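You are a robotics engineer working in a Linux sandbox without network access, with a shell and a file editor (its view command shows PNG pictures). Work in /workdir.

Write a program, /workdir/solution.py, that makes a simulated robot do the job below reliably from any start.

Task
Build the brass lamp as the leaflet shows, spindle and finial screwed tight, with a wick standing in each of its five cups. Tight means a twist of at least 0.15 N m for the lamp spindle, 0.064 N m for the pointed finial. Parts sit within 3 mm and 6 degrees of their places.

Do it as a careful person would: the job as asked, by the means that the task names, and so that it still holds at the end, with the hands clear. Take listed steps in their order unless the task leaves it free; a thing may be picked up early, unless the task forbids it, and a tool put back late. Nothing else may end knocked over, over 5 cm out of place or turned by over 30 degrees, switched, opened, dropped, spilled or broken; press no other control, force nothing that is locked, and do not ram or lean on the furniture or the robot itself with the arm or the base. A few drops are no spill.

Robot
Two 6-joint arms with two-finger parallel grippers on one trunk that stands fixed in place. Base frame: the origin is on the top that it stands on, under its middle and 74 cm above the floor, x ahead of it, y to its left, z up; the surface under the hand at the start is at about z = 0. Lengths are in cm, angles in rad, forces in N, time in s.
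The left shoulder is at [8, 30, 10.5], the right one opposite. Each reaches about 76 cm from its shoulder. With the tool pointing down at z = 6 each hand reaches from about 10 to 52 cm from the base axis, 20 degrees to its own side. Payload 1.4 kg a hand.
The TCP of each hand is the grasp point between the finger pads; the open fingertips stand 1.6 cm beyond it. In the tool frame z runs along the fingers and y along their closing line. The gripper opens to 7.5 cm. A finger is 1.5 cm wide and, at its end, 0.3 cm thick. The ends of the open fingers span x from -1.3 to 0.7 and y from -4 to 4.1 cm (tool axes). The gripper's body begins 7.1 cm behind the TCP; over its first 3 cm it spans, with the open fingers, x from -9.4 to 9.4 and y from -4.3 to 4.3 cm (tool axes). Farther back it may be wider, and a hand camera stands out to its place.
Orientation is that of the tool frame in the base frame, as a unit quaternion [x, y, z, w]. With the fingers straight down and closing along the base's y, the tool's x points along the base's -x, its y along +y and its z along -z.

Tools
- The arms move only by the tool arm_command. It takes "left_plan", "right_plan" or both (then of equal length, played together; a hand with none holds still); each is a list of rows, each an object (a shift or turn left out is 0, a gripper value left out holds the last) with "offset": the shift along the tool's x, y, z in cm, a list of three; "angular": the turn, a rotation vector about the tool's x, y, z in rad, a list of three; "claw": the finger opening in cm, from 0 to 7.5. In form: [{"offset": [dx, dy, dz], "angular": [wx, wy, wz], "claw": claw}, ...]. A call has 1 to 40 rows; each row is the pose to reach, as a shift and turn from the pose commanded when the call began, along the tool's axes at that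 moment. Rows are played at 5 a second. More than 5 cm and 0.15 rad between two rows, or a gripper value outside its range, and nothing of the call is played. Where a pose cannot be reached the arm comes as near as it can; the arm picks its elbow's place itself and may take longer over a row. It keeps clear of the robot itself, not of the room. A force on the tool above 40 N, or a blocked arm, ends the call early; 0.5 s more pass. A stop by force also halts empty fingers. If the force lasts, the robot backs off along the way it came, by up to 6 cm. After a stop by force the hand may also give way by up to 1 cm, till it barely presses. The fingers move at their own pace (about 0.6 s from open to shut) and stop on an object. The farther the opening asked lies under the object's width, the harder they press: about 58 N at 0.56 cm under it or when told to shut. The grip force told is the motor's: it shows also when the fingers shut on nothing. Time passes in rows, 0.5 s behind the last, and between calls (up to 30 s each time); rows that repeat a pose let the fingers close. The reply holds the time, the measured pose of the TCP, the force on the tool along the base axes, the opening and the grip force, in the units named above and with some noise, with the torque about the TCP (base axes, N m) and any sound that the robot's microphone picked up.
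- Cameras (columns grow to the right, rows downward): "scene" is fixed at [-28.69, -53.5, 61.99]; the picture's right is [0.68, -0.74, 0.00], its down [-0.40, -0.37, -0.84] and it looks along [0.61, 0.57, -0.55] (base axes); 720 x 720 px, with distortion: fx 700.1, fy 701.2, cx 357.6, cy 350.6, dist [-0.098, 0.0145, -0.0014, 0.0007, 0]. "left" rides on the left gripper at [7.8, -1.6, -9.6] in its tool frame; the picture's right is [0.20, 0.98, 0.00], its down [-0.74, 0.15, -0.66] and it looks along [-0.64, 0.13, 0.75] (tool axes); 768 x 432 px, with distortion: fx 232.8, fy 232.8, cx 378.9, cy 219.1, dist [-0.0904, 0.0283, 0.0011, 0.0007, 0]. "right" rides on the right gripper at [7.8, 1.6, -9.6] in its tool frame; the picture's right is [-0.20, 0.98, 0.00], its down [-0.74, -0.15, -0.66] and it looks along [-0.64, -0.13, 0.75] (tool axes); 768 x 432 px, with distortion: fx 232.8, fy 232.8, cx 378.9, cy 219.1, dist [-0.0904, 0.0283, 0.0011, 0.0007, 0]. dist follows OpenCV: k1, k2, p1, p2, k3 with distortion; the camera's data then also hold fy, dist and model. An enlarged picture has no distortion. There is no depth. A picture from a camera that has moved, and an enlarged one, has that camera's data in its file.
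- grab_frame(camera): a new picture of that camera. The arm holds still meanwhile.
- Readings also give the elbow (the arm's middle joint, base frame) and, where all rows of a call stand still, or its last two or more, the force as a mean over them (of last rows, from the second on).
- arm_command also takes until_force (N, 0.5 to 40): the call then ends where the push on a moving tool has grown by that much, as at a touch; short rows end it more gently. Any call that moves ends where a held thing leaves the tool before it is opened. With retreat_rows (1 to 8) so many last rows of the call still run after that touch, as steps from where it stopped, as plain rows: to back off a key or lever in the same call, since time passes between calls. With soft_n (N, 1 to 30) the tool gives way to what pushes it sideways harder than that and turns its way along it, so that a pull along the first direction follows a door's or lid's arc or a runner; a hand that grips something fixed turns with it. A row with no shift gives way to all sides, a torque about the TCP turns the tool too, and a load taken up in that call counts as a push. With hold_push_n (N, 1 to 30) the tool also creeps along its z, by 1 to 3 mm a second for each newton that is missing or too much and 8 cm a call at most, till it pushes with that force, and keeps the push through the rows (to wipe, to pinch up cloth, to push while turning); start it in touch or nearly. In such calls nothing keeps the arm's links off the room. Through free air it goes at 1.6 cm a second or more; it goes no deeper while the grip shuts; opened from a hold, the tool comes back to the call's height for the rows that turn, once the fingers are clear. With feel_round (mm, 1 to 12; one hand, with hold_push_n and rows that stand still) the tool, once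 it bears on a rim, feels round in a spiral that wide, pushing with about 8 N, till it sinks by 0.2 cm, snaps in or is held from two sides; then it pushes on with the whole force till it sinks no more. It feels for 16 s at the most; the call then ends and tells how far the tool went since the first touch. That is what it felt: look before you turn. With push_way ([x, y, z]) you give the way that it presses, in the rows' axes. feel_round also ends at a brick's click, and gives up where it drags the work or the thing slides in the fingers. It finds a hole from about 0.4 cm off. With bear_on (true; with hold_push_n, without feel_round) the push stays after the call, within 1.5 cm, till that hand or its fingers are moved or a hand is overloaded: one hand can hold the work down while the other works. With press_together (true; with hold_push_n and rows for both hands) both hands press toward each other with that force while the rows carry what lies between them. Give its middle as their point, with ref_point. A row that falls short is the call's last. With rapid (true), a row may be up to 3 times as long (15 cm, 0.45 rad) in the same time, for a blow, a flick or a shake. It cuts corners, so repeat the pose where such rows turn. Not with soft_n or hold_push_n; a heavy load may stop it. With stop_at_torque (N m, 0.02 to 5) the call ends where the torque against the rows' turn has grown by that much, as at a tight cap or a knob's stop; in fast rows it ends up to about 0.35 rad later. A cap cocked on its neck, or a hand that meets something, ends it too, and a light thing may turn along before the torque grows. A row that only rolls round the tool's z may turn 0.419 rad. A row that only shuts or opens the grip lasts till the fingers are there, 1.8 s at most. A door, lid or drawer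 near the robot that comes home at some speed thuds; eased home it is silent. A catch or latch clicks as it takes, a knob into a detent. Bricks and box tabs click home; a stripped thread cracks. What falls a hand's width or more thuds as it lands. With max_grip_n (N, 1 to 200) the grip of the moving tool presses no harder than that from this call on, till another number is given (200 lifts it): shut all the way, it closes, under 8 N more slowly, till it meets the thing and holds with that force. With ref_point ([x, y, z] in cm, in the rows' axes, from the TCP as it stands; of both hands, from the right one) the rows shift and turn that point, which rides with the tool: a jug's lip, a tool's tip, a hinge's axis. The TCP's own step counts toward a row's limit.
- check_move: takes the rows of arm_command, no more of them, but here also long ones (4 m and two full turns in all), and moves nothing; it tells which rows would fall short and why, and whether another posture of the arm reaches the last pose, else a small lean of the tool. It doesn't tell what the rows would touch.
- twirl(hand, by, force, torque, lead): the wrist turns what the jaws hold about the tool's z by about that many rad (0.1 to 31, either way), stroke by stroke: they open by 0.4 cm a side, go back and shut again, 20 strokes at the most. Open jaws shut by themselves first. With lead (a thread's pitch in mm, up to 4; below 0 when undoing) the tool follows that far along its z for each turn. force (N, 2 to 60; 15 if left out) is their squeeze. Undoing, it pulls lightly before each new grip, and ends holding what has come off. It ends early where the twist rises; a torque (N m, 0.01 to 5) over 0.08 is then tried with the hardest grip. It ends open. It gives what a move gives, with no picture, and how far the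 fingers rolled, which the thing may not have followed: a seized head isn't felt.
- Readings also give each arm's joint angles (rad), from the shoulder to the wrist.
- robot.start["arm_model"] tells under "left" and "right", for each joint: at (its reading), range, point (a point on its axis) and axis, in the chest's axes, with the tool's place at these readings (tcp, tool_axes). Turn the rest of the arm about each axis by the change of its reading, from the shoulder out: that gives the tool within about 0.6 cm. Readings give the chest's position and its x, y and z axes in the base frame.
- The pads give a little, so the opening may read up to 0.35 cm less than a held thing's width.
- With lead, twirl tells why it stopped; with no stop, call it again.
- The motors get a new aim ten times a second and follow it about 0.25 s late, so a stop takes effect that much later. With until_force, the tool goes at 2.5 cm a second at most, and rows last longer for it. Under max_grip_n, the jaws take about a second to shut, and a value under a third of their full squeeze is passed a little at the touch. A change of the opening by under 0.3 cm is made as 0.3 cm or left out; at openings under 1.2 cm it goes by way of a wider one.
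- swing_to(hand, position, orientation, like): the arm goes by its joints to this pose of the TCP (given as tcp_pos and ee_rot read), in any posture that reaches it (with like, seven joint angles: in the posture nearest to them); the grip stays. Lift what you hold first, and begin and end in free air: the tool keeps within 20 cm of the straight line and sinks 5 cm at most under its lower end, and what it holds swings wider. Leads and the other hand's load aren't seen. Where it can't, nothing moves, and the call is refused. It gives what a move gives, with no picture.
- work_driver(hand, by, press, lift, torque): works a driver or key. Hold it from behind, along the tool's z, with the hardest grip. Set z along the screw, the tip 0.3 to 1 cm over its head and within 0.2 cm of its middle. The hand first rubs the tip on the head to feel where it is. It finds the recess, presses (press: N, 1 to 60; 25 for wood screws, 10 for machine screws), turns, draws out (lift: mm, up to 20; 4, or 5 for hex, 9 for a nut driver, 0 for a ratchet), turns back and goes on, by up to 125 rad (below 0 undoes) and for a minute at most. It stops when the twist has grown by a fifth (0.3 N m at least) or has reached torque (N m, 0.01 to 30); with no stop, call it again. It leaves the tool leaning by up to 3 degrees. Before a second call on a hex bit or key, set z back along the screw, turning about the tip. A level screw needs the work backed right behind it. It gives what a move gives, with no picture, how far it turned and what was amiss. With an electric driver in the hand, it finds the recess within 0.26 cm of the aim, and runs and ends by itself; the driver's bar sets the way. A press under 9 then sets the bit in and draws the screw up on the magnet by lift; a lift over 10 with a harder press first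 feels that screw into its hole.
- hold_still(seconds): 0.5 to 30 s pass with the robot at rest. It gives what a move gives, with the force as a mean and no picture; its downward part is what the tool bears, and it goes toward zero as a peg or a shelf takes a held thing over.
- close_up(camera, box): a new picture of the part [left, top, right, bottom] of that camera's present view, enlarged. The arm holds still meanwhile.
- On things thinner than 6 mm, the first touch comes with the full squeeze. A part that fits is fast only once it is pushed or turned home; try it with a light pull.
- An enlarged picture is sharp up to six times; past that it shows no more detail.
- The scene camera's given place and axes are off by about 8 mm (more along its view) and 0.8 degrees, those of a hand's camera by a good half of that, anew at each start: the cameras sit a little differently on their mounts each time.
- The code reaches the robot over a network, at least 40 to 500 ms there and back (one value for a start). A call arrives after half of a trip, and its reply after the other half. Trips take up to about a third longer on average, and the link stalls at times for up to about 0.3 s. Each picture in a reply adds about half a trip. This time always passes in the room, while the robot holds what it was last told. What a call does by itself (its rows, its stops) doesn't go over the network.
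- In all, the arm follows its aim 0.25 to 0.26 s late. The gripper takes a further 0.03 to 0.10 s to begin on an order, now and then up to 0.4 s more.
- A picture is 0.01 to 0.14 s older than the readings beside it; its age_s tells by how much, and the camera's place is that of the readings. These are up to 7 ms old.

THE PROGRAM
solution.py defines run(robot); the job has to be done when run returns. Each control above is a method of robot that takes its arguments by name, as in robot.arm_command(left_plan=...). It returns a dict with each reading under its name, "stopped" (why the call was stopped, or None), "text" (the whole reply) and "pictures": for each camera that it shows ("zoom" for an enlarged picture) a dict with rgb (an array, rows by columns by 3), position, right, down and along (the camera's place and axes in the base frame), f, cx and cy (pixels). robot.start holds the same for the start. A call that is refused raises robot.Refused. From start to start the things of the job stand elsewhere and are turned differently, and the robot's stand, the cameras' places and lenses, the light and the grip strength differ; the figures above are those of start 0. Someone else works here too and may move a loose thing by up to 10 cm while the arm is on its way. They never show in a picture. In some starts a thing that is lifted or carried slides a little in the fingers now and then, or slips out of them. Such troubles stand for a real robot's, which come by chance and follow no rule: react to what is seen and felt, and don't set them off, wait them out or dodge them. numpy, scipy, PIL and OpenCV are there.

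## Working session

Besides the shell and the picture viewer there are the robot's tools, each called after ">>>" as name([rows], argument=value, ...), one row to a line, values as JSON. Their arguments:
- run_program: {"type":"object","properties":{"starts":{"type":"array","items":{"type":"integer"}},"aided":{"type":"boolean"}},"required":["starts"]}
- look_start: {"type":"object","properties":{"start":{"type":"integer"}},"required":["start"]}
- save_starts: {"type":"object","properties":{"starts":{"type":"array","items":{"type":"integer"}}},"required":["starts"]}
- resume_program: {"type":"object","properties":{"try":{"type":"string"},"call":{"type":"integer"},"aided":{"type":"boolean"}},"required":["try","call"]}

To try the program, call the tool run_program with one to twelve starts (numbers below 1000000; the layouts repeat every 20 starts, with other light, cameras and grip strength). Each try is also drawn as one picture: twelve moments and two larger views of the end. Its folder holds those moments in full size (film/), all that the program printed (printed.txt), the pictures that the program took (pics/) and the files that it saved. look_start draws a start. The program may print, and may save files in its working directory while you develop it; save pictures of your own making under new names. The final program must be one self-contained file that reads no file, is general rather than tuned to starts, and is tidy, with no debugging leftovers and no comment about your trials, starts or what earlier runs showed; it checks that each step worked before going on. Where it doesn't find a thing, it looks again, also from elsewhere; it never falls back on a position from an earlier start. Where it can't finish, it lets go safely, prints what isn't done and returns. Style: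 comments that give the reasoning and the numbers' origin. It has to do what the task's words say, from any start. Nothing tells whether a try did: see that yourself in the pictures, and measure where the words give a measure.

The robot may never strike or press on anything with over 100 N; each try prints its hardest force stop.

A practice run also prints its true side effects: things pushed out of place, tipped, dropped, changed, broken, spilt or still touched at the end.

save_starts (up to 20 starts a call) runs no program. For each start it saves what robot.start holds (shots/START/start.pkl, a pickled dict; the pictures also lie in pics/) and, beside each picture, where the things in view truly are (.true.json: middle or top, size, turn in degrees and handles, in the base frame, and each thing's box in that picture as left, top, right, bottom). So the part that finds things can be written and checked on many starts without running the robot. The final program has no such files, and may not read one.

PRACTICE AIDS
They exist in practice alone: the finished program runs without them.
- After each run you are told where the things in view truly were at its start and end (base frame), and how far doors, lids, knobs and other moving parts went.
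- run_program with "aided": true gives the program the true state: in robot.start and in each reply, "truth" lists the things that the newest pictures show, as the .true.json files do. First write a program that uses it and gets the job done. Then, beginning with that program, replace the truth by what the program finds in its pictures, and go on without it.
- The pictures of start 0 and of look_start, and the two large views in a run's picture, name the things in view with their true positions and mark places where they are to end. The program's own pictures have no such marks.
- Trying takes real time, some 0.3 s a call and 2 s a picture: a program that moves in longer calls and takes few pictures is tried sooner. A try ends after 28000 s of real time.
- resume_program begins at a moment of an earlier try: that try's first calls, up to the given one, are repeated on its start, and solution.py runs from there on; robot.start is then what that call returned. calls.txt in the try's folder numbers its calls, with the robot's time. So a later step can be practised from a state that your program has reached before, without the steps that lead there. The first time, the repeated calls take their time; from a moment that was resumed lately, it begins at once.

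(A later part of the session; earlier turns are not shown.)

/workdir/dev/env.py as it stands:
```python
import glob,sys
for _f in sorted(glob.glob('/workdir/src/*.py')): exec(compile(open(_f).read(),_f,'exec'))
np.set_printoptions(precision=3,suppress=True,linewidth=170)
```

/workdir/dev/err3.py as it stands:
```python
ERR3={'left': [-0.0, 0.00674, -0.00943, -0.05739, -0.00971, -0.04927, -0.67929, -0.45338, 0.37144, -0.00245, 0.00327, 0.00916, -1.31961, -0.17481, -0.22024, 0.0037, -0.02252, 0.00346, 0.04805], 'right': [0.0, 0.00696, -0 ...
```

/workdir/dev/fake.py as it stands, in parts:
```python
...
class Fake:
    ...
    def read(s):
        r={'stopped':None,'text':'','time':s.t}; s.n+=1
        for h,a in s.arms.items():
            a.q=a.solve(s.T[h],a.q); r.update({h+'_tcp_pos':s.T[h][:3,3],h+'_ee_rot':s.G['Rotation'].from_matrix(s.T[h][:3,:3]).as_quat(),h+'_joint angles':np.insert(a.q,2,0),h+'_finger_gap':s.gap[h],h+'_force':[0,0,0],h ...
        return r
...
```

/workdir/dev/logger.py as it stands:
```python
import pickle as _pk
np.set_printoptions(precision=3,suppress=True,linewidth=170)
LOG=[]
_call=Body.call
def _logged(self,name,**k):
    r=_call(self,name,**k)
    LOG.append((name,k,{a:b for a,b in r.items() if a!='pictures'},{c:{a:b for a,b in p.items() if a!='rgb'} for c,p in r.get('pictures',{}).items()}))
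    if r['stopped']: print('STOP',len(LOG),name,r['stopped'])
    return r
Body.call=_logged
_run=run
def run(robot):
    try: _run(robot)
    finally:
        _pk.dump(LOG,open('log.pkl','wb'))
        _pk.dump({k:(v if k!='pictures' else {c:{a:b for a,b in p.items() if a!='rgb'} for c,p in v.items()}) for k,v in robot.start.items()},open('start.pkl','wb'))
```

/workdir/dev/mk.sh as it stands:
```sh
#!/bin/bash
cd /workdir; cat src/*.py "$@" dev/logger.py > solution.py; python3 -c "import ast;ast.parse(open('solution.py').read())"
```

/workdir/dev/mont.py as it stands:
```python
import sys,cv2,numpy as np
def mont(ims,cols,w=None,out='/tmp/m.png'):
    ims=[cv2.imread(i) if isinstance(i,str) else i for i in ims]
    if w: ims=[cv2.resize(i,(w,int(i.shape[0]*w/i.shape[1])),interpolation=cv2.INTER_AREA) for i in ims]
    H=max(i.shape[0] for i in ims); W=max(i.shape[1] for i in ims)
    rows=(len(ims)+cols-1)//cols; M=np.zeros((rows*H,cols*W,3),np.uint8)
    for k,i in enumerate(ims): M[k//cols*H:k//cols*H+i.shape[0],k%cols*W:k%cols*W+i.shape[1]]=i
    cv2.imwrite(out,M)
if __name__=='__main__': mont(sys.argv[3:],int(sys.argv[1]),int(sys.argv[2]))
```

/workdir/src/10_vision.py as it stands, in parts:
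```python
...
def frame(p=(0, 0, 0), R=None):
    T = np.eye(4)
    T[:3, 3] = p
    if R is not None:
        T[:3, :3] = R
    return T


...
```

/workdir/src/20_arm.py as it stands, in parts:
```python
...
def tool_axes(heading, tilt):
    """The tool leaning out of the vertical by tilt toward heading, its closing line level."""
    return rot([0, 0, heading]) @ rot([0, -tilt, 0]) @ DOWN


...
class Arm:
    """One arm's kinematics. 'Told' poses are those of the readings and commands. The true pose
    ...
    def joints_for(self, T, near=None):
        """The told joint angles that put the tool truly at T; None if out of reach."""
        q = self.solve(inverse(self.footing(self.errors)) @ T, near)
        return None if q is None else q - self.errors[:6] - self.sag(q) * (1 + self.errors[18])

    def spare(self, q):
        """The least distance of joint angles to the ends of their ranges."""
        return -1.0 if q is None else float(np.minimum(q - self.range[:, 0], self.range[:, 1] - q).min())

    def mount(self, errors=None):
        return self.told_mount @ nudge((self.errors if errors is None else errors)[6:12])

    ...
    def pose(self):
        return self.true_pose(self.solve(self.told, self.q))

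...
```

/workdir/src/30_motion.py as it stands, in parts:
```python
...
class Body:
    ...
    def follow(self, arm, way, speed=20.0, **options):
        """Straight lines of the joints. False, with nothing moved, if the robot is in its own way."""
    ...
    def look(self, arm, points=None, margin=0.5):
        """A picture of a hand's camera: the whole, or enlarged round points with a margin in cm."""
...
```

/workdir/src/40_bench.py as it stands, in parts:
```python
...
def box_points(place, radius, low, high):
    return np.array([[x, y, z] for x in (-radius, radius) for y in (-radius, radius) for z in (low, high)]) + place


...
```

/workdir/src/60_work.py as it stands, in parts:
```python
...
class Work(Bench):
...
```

View /workdir/start0/pics/000_scene.png

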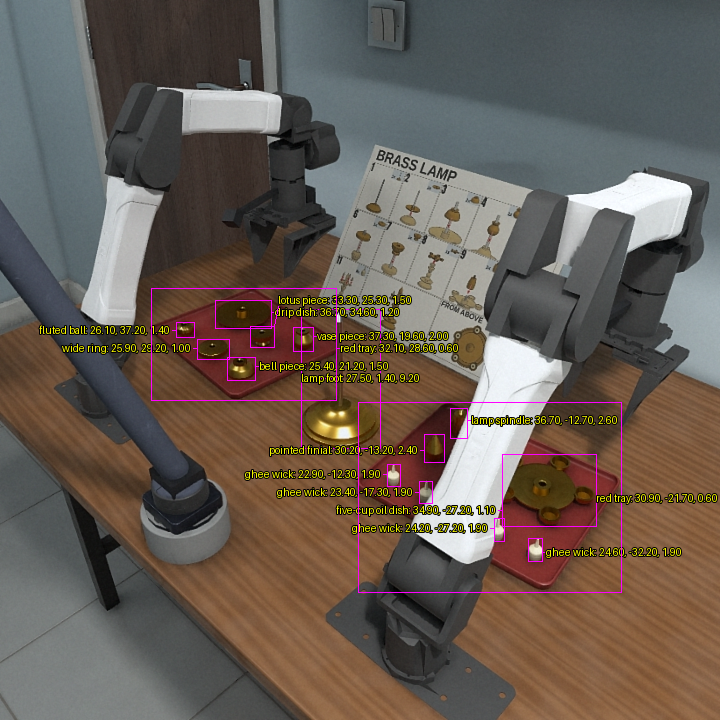

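View /workdir/start0/pics/000_left.png

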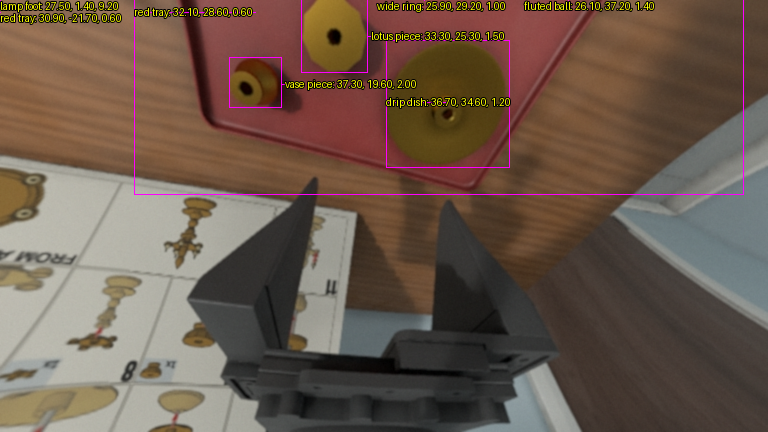

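```bash
cd /workdir; head -c 3000 runs/012_start3/printed.txt; ls runs/012_start3 | head -20; ls runs/00[3-6]_start3/pics | wc -l; cat dev/e1.py dev/e2.py dev/e3.py | head -90
```

```text
35 [92.434  3.626]
40 [101.029  -2.104]
45 [103.893  -7.833]
50 [106.758 -10.698]
55 [106.758  -7.833]
60 [109.623  -4.969]
grasp pointed finial [28.847 46.   ]
place pointed finial [ 0.064  0.053  0.037 -0.003] [1.]
place pointed finial [ 0.008  0.081 -0.014 -0.001] [0.96]
shut 2.42
hold pointed finial [ 0.105  0.082 -0.118 -0.001  0.031  0.001  0.011] [0.941]
aim [-0.041 -0.007  0.059 -0.001 -0.003  0.001 -0.025  0.131  0.026 -0.065  0.186  0.012] [0.97  0.86  0.712 0.809] [101  90  74  89]
down 0.0 26 [-0.15  0.06 -0.1 ] [1.6 1.3 0.5] 0.01 [(21.1, 169.0, 1)] [163.0] [36.0] []
down -0.2 27 [-0.1  -0.06 -0.02] [2.3 0.4 1.1] 0.04 [(21.0, 169.0, 0)] [163.0] [36.0] []
down -0.4 28 [-0.23  0.05  0.13] [ 1.7 -0.6  3.5] 0.06 [(21.0, 169.0, 0)] [163.0] [36.0] []
down -0.6 29 [-0.04 -0.06  0.24] [-4.1 -3.3  1.7] -0.05 [(21.0, 169.0, 0)] [163.0] [36.0] []
down -0.8 30 [-0.19  0.09  0.4 ] [-0.3 -3.4  8.3] -0.03 [(21.0, 169.0, 0)] [163.0] [36.0] []
end 32 [ 0.2  -0.08 -0.01] [-4.3 -3.3  2.6] 0.03 [(21.0, 67.0, 0)] [163.0] [36.0] []
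turned 6 37 [-0.06 -0.01 -0.  ] [ 1.6 -2.8  0.2] 0.05 [(21.0, -33.0, 0)] [163.0] [36.0] []
turned 6 43 [-0.03  0.   -0.01] [ 1.9 -3.1 -0.2] 0.04 [(20.9, -137.0, 0)] [163.0] [36.0] []
turned 6 49 [-0.02  0.01 -0.12] [ 1.6 -3.1 -0.4] 0.02 [(20.9, 118.0, 0)] [163.0] [36.0] []
turned 6 55 [-0.13 -0.01 -0.12] [ 1.1 -2.5 -0.4] 0.03 [(20.9, 10.0, 0)] [163.0] [36.0] []
turned 6 60 [-0.15 -0.01 -0.05] [ 1.8 -1.4 -0.4] 0.03 [(20.8, -96.0, 0)] [163.0] [36.0] []
turned 6 66 [-0.07 -0.02 -0.07] [ 0.3 -2.9 -0.4] 0.05 [(20.8, 160.0, 0)] [163.0] [36.0] []
turned 6 72 [-0.1  -0.01 -0.06] [ 0.5 -2.5  0.5] 0.06 [(20.8, 53.0, 0)] [163.0] [36.0] []
turned 6 78 [-0.01 -0.    0.  ] [ 1.1 -3.5  0. ] 0.04 [(20.7, -53.0, 0)] [163.0] [36.0] []
turned 6 82 [-0.03  0.03 -0.05] [ 0.9 -3.1  0.4] 0.02 [(20.7, -157.0, 0)] [163.0] [36.0] []
turned 6 86 [-0.04  0.01 -0.04] [ 0.2 -2.7  0.6] 0.02 [(20.7, 97.0, 0)] [163.0] [36.0] []
turned 6 90 [-0.04 -0.   -0.07] [ 1.8 -3.1  0.5] 0.04 [(20.7, -8.0, 0)] [163.0] [36.0] []
turned 6 96 [-0.1  -0.   -0.13] [ 0.4 -2.7  0.5] 0.02 [(20.6, -111.0, 0)] [163.0] [36.0] []
turned 6 100 [-0.08  0.03 -0.09] [ 2.2 -3.3 -0.4] 0.06 [(20.6, 142.0, 0)] [163.0] [36.0] []
turned 6 106 [-0.21  0.02 -0.07] [ 1.3 -2.4  0.1] 0.05 [(20.6, 48.0, 0)] [163.0] [36.0] []
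turned 6 112 [-0.12  0.04 -0.13] [ 2.2 -3.7 -0.7] 0.01 [(20.5, -59.0, 0)] [163.0] [36.0] []
turned 6 116 [-0.08  0.02 -0.18] [ 1.5 -2.9 -0.4] 0.03 [(20.5, -166.0, 0)] [163.0] [36.0] []
turned 6 121 [-0.07  0.    0.02] [ 1.4 -3.3  0.1] 0.04 [(20.5, 88.0, 0)] [163.0] [36.0] []
turned 6 127 [-0.13  0.01 -0.25] [ 1.6 -2.5 -1. ] 0.05 [(20.5, -18.0, 0)] [163.0] [36.0] []
turned 6 132 [-0.14 -0.01 -0.01] [ 1.1 -1.9  0.2] -0.01 [(20.4, -124.0, 0)] [163.0] [36.0] []
turned 6 137 [0.08 0.01 0.07] [ 2.6 -2.7 -0.7] 0.05 [(20.4, 176.0, 0)] [163.0] [36.0] []
turned 6 142 [0.08 0.   0.12] [ 1.9 -2.6 -3.5] 0.05 [(20.4, 174.0, 0)] [163.0] [36.0] []
turned 8 151 [ 0.18 -0.02  0.08] [ 1.8 -2.5 -3.2calls.txt
film
film.png
fit_0021_aim.png
log.pkl
pics
printed.txt
solution.py
start.pkl
319
def run(robot):
    b=Bot(robot)
    b.swing('left',[30,30,20],tool(0,35)); b.show('left')
    b.swing('right',[30,-30,20],tool(0,35)); b.show('right')
    r=b.swing('left',[33,4,27],tool(-45,40)); b.show('left'); print(r['text']); print(list(r['pictures']))
    r=b.go('left',[33,4,27]); b.show('left'); print(r['text']); print(list(r['pictures']))
    r=b.call('hold_still',seconds=2); b.show('left')
    for ax in range(3):
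        for sg in (1,-1):
            for i in range(8):
                p=b.cmd['left'][0].copy(); p[ax]+=0.15*sg
                b.go('left',p); b.show('left',f'ax{ax}')
    b.swing('right',[27,-8,30],tool(45,35)); b.show('right')
    r=b.call('grab_frame',camera='right'); print(r['text'])
    b.call('grab_frame',camera='left')
    b.call('grab_frame',camera='scene')
    b.save()
def proj(c,P):
    d=np.array(P)-c['position']; z=d@c['along']
    return np.array([c['f']*(d@c['right'])/z+c['cx'],c['f']*(d@c['down'])/z+c['cy']])
def run(robot):
    b=Bot(robot); sc=robot.start['pictures']['scene']
    b.swing('right',[28,-45,20],tool(-30,35))
    b.swing('left',[30,30,25],tool(0,35))
    def zoom(P,w):
        u,v=proj(sc,P); b.call('close_up',camera='scene',box=[int(u-w),int(v-w),int(u+w),int(v+w)])
    for roll,claw in ((0,7.5),(0,0.0),(90,3.0),(-90,3.0)):
        b.swing('left',[38,-2,32],tool(-45,90,roll))
        b.go('left',[38,-2,32],claw=claw,hold=5)
        zoom([33,3,32],110)
    b.go('left',[38,-2,32],claw=7.5,hold=5)
    rng=np.random.default_rng(0)
    for h,s in (('left',1),('right',-1)):
        if h=='right': b.swing('left',[28,45,25],tool(30,35))
        n=0
        while n<36:
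            r=rng.uniform(20,45); az=rng.uniform(-70,10)*s
            p=np.array([6+r*np.cos(np.radians(az)),30*s+r*np.sin(np.radians(az)),rng.uniform(9,30)])
            if p[0]>41: continue
            if np.hypot(p[0]-33.3,p[1]-1.9)<22 and p[2]<24: continue
            R=tool(az+rng.uniform(-45,45),rng.uniform(5,45),rng.uniform(-15,15))
            cam=R@np.array([-0.64,0.13*s,0.75])
            if cam[0]<0.35: continue
            try:
                p0=b.cmd[h][0]
                if max(p0[2],p[2])>=24 and min(p0[2],p[2])<24:
                    hi=p.copy() if p[2]<24 else p0.copy(); hi[2]=27
                    azh=np.degrees(np.arctan2(hi[1]-30*s,hi[0]-6))
                    b.swing(h,hi,tool(azh,45))
                b.swing(h,p,R)
            except robot.Refused as e:
                print('refused',str(e)[:100]); b.cmd[h]=b.pose(h); continue
            b.call('hold_still',seconds=0.5)
            b.call('grab_frame',camera=h); n+=1
            if n%6==0:
                for sg in (1,-1):
                    b.go(h,p,R@Rot.from_euler('xz',[0.1*sg,0.1*sg]).as_matrix()); b.go(h,p,R,hold=2); b.call('grab_frame',camera=h)
    b.save()
def run(robot):
    b=Bot(robot); T=robot.start['truth']
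    b.swing('right',[28,-45,20],tool(-30,35))
    for h,s,names in (('left',1,['drip dish','bell piece','vase piece','fluted ball','wide ring','lotus piece','lamp foot']),('right',-1,['five-cup oil dish','lamp spindle','pointed finial','ghee wick'])):
        for n in names:
            t=[t for t in T if t['name']==n][0]; c=np.array(t['centre']); az=np.degrees(np.arctan2(c[1]-30*s,c[0]-6))
            views=[(5,5,0),(38,5,0),(38,4.5,-40*s)]
            if n=='lamp foot': views=[(30,4,0),(42,3,0),(42,3,40)]
            for tilt,dz,da in views:
                p=np.r_[c[:2],t['foot_top_z'][1]+dz]
                if tilt>30 and n!='lamp foot': p[2]=max(p[2],6.0)
                try:
                    b.swing(h,*toread(b,h,p+[0,0,5],tool(az+da,tilt)))
                except robot.Refused as e:
                    print(n,tilt,da,'refused',e); b.cmd[h]=b.pose(h); continue
                b.go(h,*toread(b,h,p,tool(az+da,tilt)),hold=2); print(n,tilt,da,truepose(b,h)[0]-p)
                zoomat(b,h,c+([0,0,8] if n=='lamp foot' else 0),t['size'][0]*0.9 if n!='lamp foot' else 1)
                b.go(h,*toread(b,h,p+[0,0,5],tool(az+da,tilt)))
        if h=='left':
            b.swing(h,[24,14,24],tool(-40,35))
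            b.swing(h,*toread(b,h,[27,7.5,7],tool(-45,42))); zoomat(b,h,[33.3,1.9,2],9); b.call('grab_frame',camera=h)
            b.swing(h,[24,14,24],tool(-40,35)); b.swing('left',[28,45,25],tool(30,35))
    b.save()
```

```bash
cd /workdir; python3 dev/mont.py 4 480 $(for i in 0 1 2 4 5 6 7 8 9 10; do echo shots/$i/pics/000_left.png shots/$i/pics/000_right.png; done)
```

```text
(no output)
```

View /tmp/m.png

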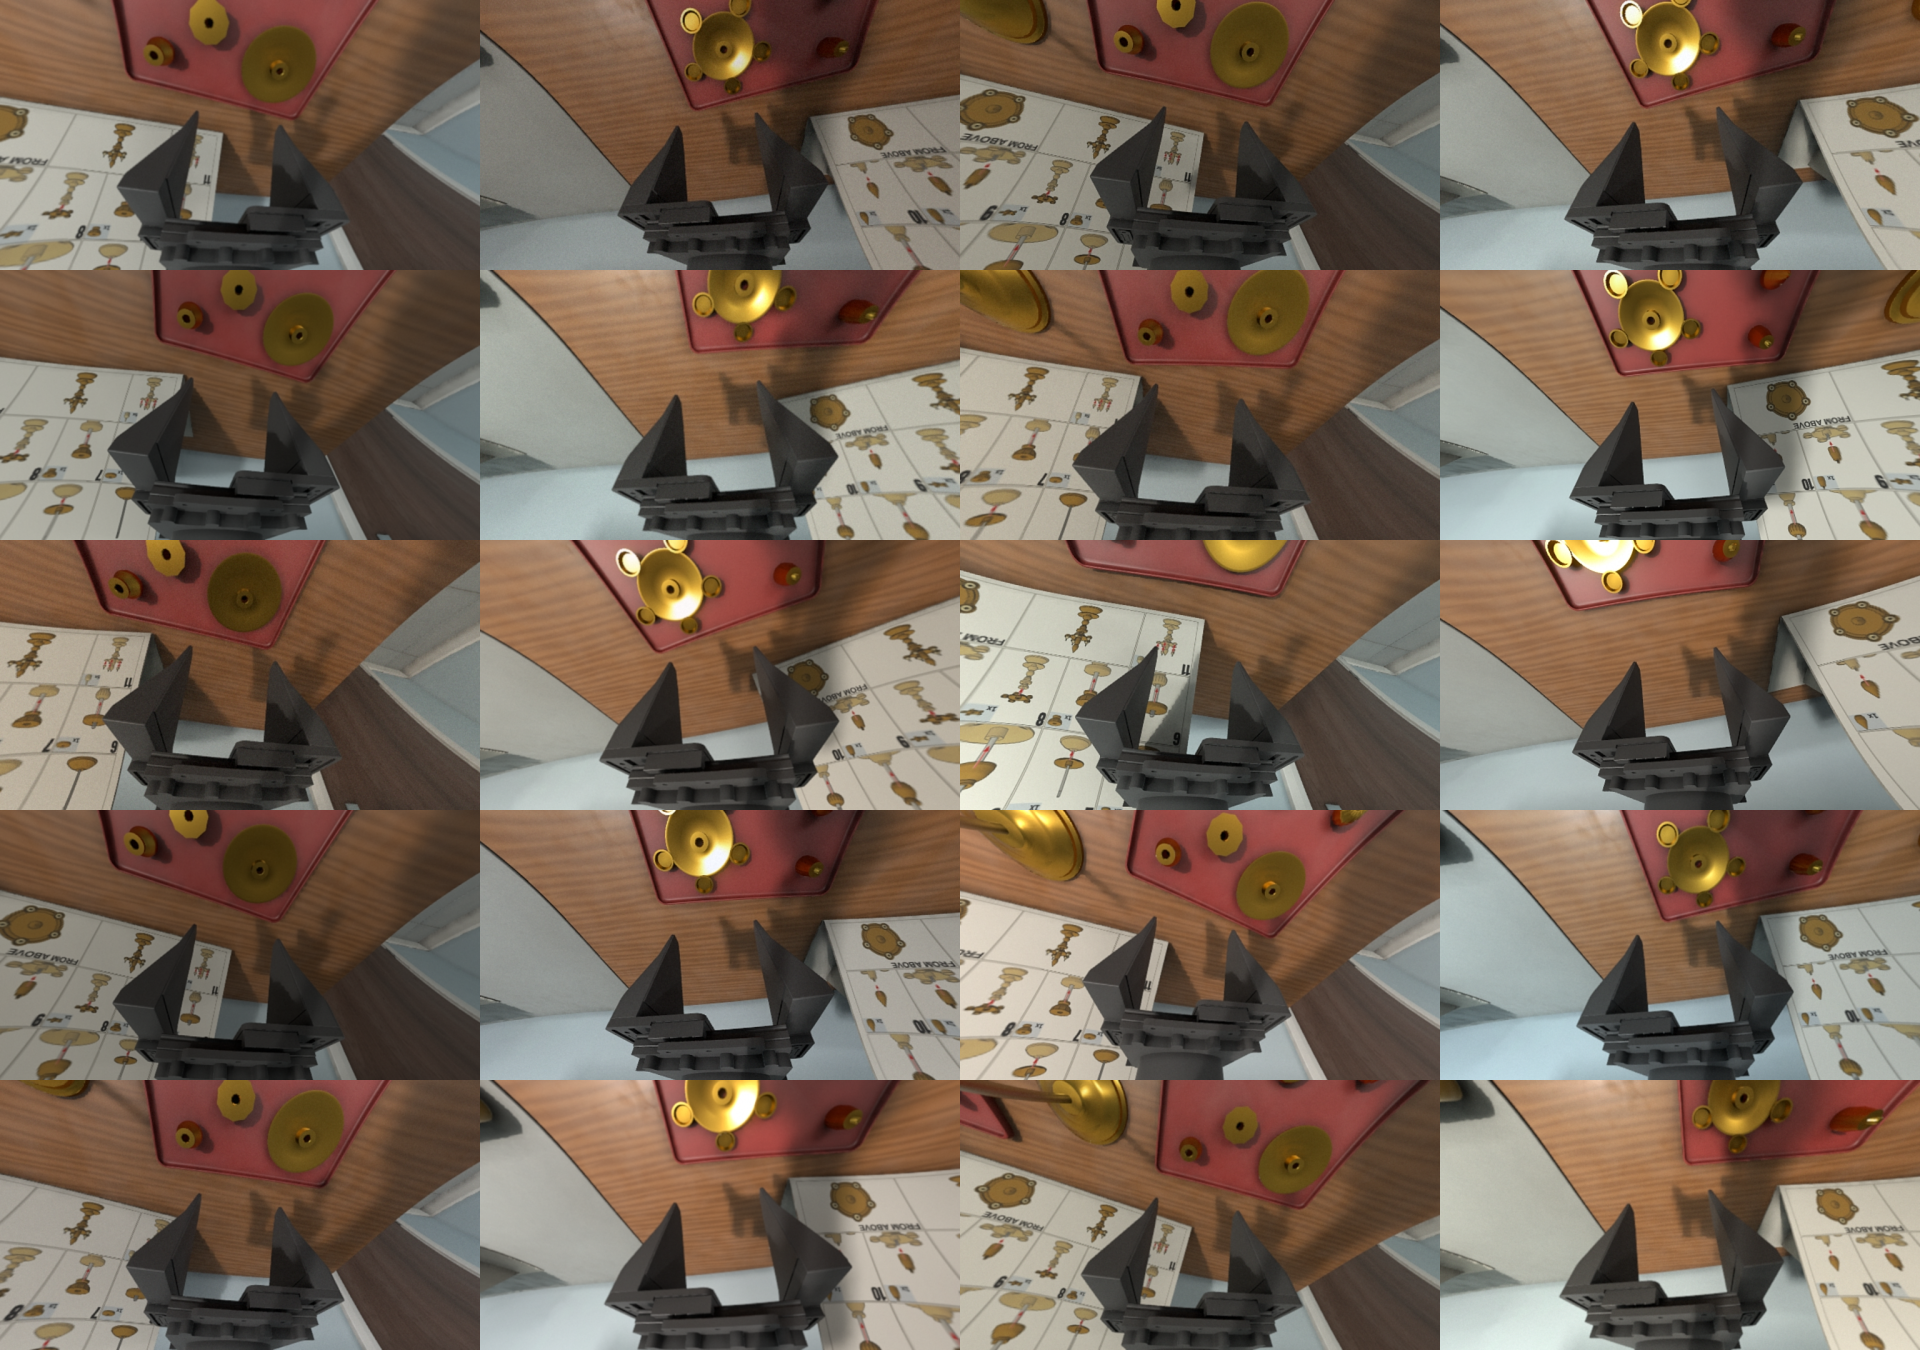

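```bash
cd /workdir; cat > /tmp/r.py <<'E'
exec(open('/workdir/dev/env.py').read())
import pickle,json
st=pickle.load(open('/workdir/shots/3/start.pkl','rb')); a=Arm('left',st); print(a.range.round(2), a.base)
for z in (6,10,14,18,22,26,30):
    row=[]
    for r in (8,12,16,20,24,28,32,36,40):
        ok=[t for t in range(-40,90,5) if a.spare(a.joints_for(frame([6+r,30,z],tool_axes(0,np.radians(t)))))>.1]
        row.append('%3d..%2d'%(min(ok),max(ok)) if ok else '   -   ')
    print(z,*row)
for n in range(20):
    T={}
    for c in('scene','left','right'):
        for t in json.load(open(f'/workdir/shots/{n}/pics/000_{c}.true.json')): T[t['name'],tuple(t['centre'])]=t
    s=pickle.load(open(f'/workdir/shots/{n}/start.pkl','rb'))
    print(n,s['left_tcp_pos'],s['right_tcp_pos'],[(k[0][:4],k[1][:2],t['yaw']) for k,t in T.items() if k[0] in('red tray','lamp foot') or 'leaf' in k[0]])
E
python3 /tmp/r.py; cat dev/t4.py | head -30; python3 -c "
import json;print(json.load(open('/workdir/shots/3/pics/000_left.true.json'))[:2])"
```

```text
[[-2.58  3.02]
 [-1.54  2.06]
 [ 0.03  3.05]
 [-1.54  1.54]
 [ 0.18  2.96]
 [-2.06  2.06]] [ 6.01 29.99  0.  ]
6 -40..35 -35..45 -30..50 -25..60 -20..60 -15..65 -10..70  -5..80   0..85
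10 -10..40 -15..50 -15..55 -15..65 -10..70 -10..70  -5..75   0..85   5..85
14  25..45   5..55   0..60   0..70   0..80   0..80   5..85   5..85  10..85
18  40..55  20..60  15..65  10..75  10..85  10..85  10..85  15..85  15..85
22  50..65  35..70  25..75  20..80  20..85  20..85  20..85  20..85  25..85
26  55..70  45..75  35..80  30..85  30..85  25..85  25..85  30..85  30..85
30  60..80  50..85  45..85  40..85  35..85  35..85  35..85  35..85  40..85
exec(open('/workdir/dev/env.py').read())
import pickle
from scipy.optimize import least_squares
st=pickle.load(open('/workdir/shots/3/start.pkl','rb'))
D=[d for d in pickle.load(open('/workdir/dev/true5.pkl','rb')) if d['n']>60]
for d in D:
    w,v=np.linalg.eigh(np.linalg.inv(np.linalg.inv(d['H'])+np.diag([1e-6]*3+[1e-3]*3)));d['W']=(v*np.sqrt(w)).T
E={}
for h in ('left','right'):
    a=Arm(h,st)
    for d in D:
        if d['cam']==h: d['sag']=a.sag(d['q'])
    def res(x):
        out=[]
        for d in D:
            if d['cam']!=h: continue
            P=a.true_pose(d['q'],x,d['sag'])@a.mount(x)
            out.append(d['W']@np.r_[rotvec(d['true'][:3,:3]@P[:3,:3].T),d['true'][:3,3]-P[:3,3]])
        return np.r_[np.ravel(out),x/a.SPREAD]
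    s=least_squares(res,np.zeros(19),x_scale=a.SPREAD,max_nfev=15)
    s=least_squares(res,s.x,x_scale=a.SPREAD,loss='soft_l1',f_scale=2,max_nfev=30); E[h]=s.x.round(5).tolist(); print(h,s.cost,np.degrees(s.x[:6]),s.x[6:9],np.degrees(s.x[9:12]),s.x[12:15],np.degrees(s.x[15:18]),s.x[18])
open('/workdir/dev/err3.py','w').write('ERR3='+repr(E)+'\n')Traceback (most recent call last):
  File "/tmp/r.py", line 13, in <module>
    for t in json.load(open(f'/workdir/shots/{n}/pics/000_{c}.true.json')): T[t['name'],tuple(t['centre'])]=t
                                                                              ~^^^^^^^^
TypeError: string indices must be integers, not 'str'
Traceback (most recent call last):
  File "<string>", line 2, in <module>
    import json;print(json.load(open('/workdir/shots/3/pics/000_left.true.json'))[:2])
                      ~~~~~~~~~~~~~~~~~~~~~~~~~~~~~~~~~~~~~~~~~~~~~~~~~~~~~~~~~~~^^^^
KeyError: slice(None, 2, None)
```

```bash
cd /workdir; python3 - <<'E'
import json,pickle
d=json.load(open('/workdir/shots/3/pics/000_left.true.json')); print(d.keys()); k=[k for k in d if isinstance(d[k],list)]; print(k, d[k[0]][0])
for n in range(20):
    T={}
    for c in('scene','left','right'):
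        for t in json.load(open(f'/workdir/shots/{n}/pics/000_{c}.true.json'))[k[0]]: T[t['name'],tuple(t['centre'])]=t
    s=pickle.load(open(f'/workdir/shots/{n}/start.pkl','rb'))
    print(n,s['left_tcp_pos'][2],s['right_tcp_pos'][2],len(T),[(k[0][:4],*k[1][:2],t['yaw']) for k,t in T.items() if k[0] in('red tray','lamp foot') or 'leaf' in k[0]])
E
```

```text
dict_keys(['time_s', 'things'])
['things'] {'name': 'lamp foot', 'centre': [33.3, 1.9, 9.2], 'size': [11.2, 11.2, 18.4], 'yaw': 37.0, 'tilt': 0, 'foot_top_z': [0.0, 18.4], 'box': [-1252, -703, 103, 63]}
0 11.72 13.08 16 [('lamp', 27.5, 1.4, 82.0), ('red ', 32.1, 28.6, -95.0), ('red ', 30.9, -21.7, -85.0)]
1 12.14 13.05 16 [('lamp', 34.5, 2.9, -86.0), ('red ', 30.3, 27.6, -90.0), ('red ', 30.8, -24.1, -84.0)]
2 13.65 13.08 16 [('lamp', 24.6, 7.5, -4.0), ('red ', 31.5, 31.6, -93.0)]
3 13.04 13.05 16 [('lamp', 33.3, 1.9, 37.0), ('red ', 31.6, -24.8, -86.0)]
4 13.04 13.06 16 [('lamp', 36.9, 3.0, 147.0), ('red ', 32.3, -25.5, -95.0)]
5 13.02 13.05 16 [('lamp', 27.9, -4.3, 101.0), ('red ', 33.0, 23.8, -91.0)]
6 13.04 13.09 16 [('lamp', 20.7, -3.1, 57.0), ('red ', 25.1, -29.0, -96.0), ('red ', 25.2, 24.7, -85.0), ('lamp', 51.4, 9.8, -87.0)]
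7 13.34 13.07 16 [('lamp', 25.6, -0.1, 171.0), ('red ', 31.2, 25.8, -98.0), ('red ', 30.7, -24.3, -96.0)]
8 11.66 13.07 16 [('lamp', 36.8, 7.5, 173.0), ('red ', 30.8, 34.3, -102.0)]
9 12.09 13.08 16 [('lamp', 29.8, 6.8, -92.0), ('red ', 30.2, 31.0, -88.0), ('red ', 30.0, -21.4, -98.0)]
10 13.07 13.05 16 [('lamp', 34.9, 11.9, -6.0), ('red ', 31.5, 35.5, -90.0)]
11 11.92 13.08 16 [('lamp', 26.5, 7.3, 1.0), ('red ', 30.5, 32.1, -94.0)]
12 13.36 13.04 16 [('lamp', 32.4, 7.2, 28.0), ('red ', 31.5, 30.5, -90.0), ('red ', 30.8, -16.4, -87.0), ('lamp', 56.4, -5.2, -91.0)]
13 13.22 13.08 16 [('lamp', 27.8, 2.8, 160.0), ('red ', 31.4, 25.8, -89.0)]
14 11.61 13.09 16 [('lamp', 30.3, 12.0, 146.0), ('red ', 25.4, 35.5, -91.0)]
15 13.56 13.06 16 [('lamp', 37.0, -3.4, -95.0), ('red ', 31.3, -30.4, -86.0)]
16 13.27 13.08 16 [('lamp', 28.3, 1.5, -80.0), ('red ', 31.7, 29.9, -96.0), ('red ', 31.0, -24.3, -103.0)]
17 13.58 13.05 16 [('lamp', 31.6, 1.6, 45.0), ('red ', 33.0, 29.0, -87.0)]
18 13.03 13.07 16 [('lamp', 23.7, 12.1, 88.0), ('red ', 31.4, 36.7, -93.0)]
19 11.36 13.07 16 [('lamp', 26.1, 2.0, -56.0), ('red ', 32.5, 29.7, -89.0), ('red ', 32.1, -23.8, -90.0), ('lamp', 58.2, 11.1, -91.0)]
```

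```bash
cd /workdir; cat > dev/e9.py <<'E'
FIRST_LOOKS = [(27, 0, 15, 0.0, 0.2), (28, 5, 17, -1.2, 0.3), (17, 3, 17, -0.8, 0.42), (14, 0, 14, 0.0, 0.25), (19, 2, 15, 0.6, 0.22), (18, 0, 21, -0.2, 0.55)]
def run(robot):
    b=Work(robot)
    for arm in (b.left,b.right):
        for ahead,out,z,heading,tilt in FIRST_LOOKS:
            T=frame(arm.base+[ahead,out*arm.sign,z],tool_axes(heading*arm.sign,tilt))
            q=arm.joints_for(T)
            if not b.follow(arm,[arm.joints_for(arm.goal,arm.q),q]): print('no',T[:3,3]); continue
            b.look(arm)
        b.look(arm,box_points(arm.pose[:3,3],3,-1,1))
E
cat > /tmp/r.py <<'E'
exec(open('/workdir/dev/env.py').read())
import pickle,json
exec(open('/workdir/dev/e9.py').read())
st=pickle.load(open('/workdir/shots/3/start.pkl','rb'))
for s in('left','right'):
  arm=Arm(s,st)
  for ahead,out,z,heading,tilt in FIRST_LOOKS:
    T=frame(arm.base+[ahead,out*arm.sign,z],tool_axes(heading*arm.sign,tilt)); q=arm.joints_for(T); print(q,arm.spare(q),(T@arm.mount())[:3,3])
E
python3 /tmp/r.py; dev/mk.sh dev/e9.py
```

```text
[-0.    -0.025  1.723  1.228  1.571 -0.   ] 0.3077285028000565 [23.49  28.388 23.024]
[-0.201  0.04   1.572  1.464  1.272 -1.393] 0.07166993041429293 [28.794 43.985 24.033]
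[-0.319 -0.462  1.978  1.42   1.192 -1.082] 0.11548664230372974 [14.168 39.795 22.753]
[-0.    -0.571  2.147  1.303  1.571 -0.   ] 0.23259783163693348 [10.1   28.388 21.538]
[-0.121 -0.336  1.977  1.291  1.672  0.469] 0.24465589322512793 [17.926 25.202 22.832]
[-0.075 -0.603  1.927  1.27   1.427 -0.236] 0.2659110071077797 [12.23  30.743 25.273]
[ 0.    -0.025  1.723  1.228  1.571  0.   ] 0.307659540147883 [ 23.459 -28.362  22.938]
[-0.201  0.039  1.572  1.464  1.272 -1.394] 0.07179214102309062 [ 28.743 -44.009  23.945]
[-0.319 -0.462  1.978  1.421  1.192 -1.082] 0.11531408905488871 [ 14.126 -39.791  22.662]
[ 0.    -0.571  2.147  1.304  1.571  0.   ] 0.2323070455753693 [ 10.074 -28.362  21.451]
[-0.121 -0.336  1.977  1.291  1.672  0.469] 0.2444780534734572 [ 17.928 -25.168  22.745]
[-0.074 -0.603  1.927  1.27   1.427 -0.235] 0.265763615597961 [ 12.221 -30.718  25.181]
```

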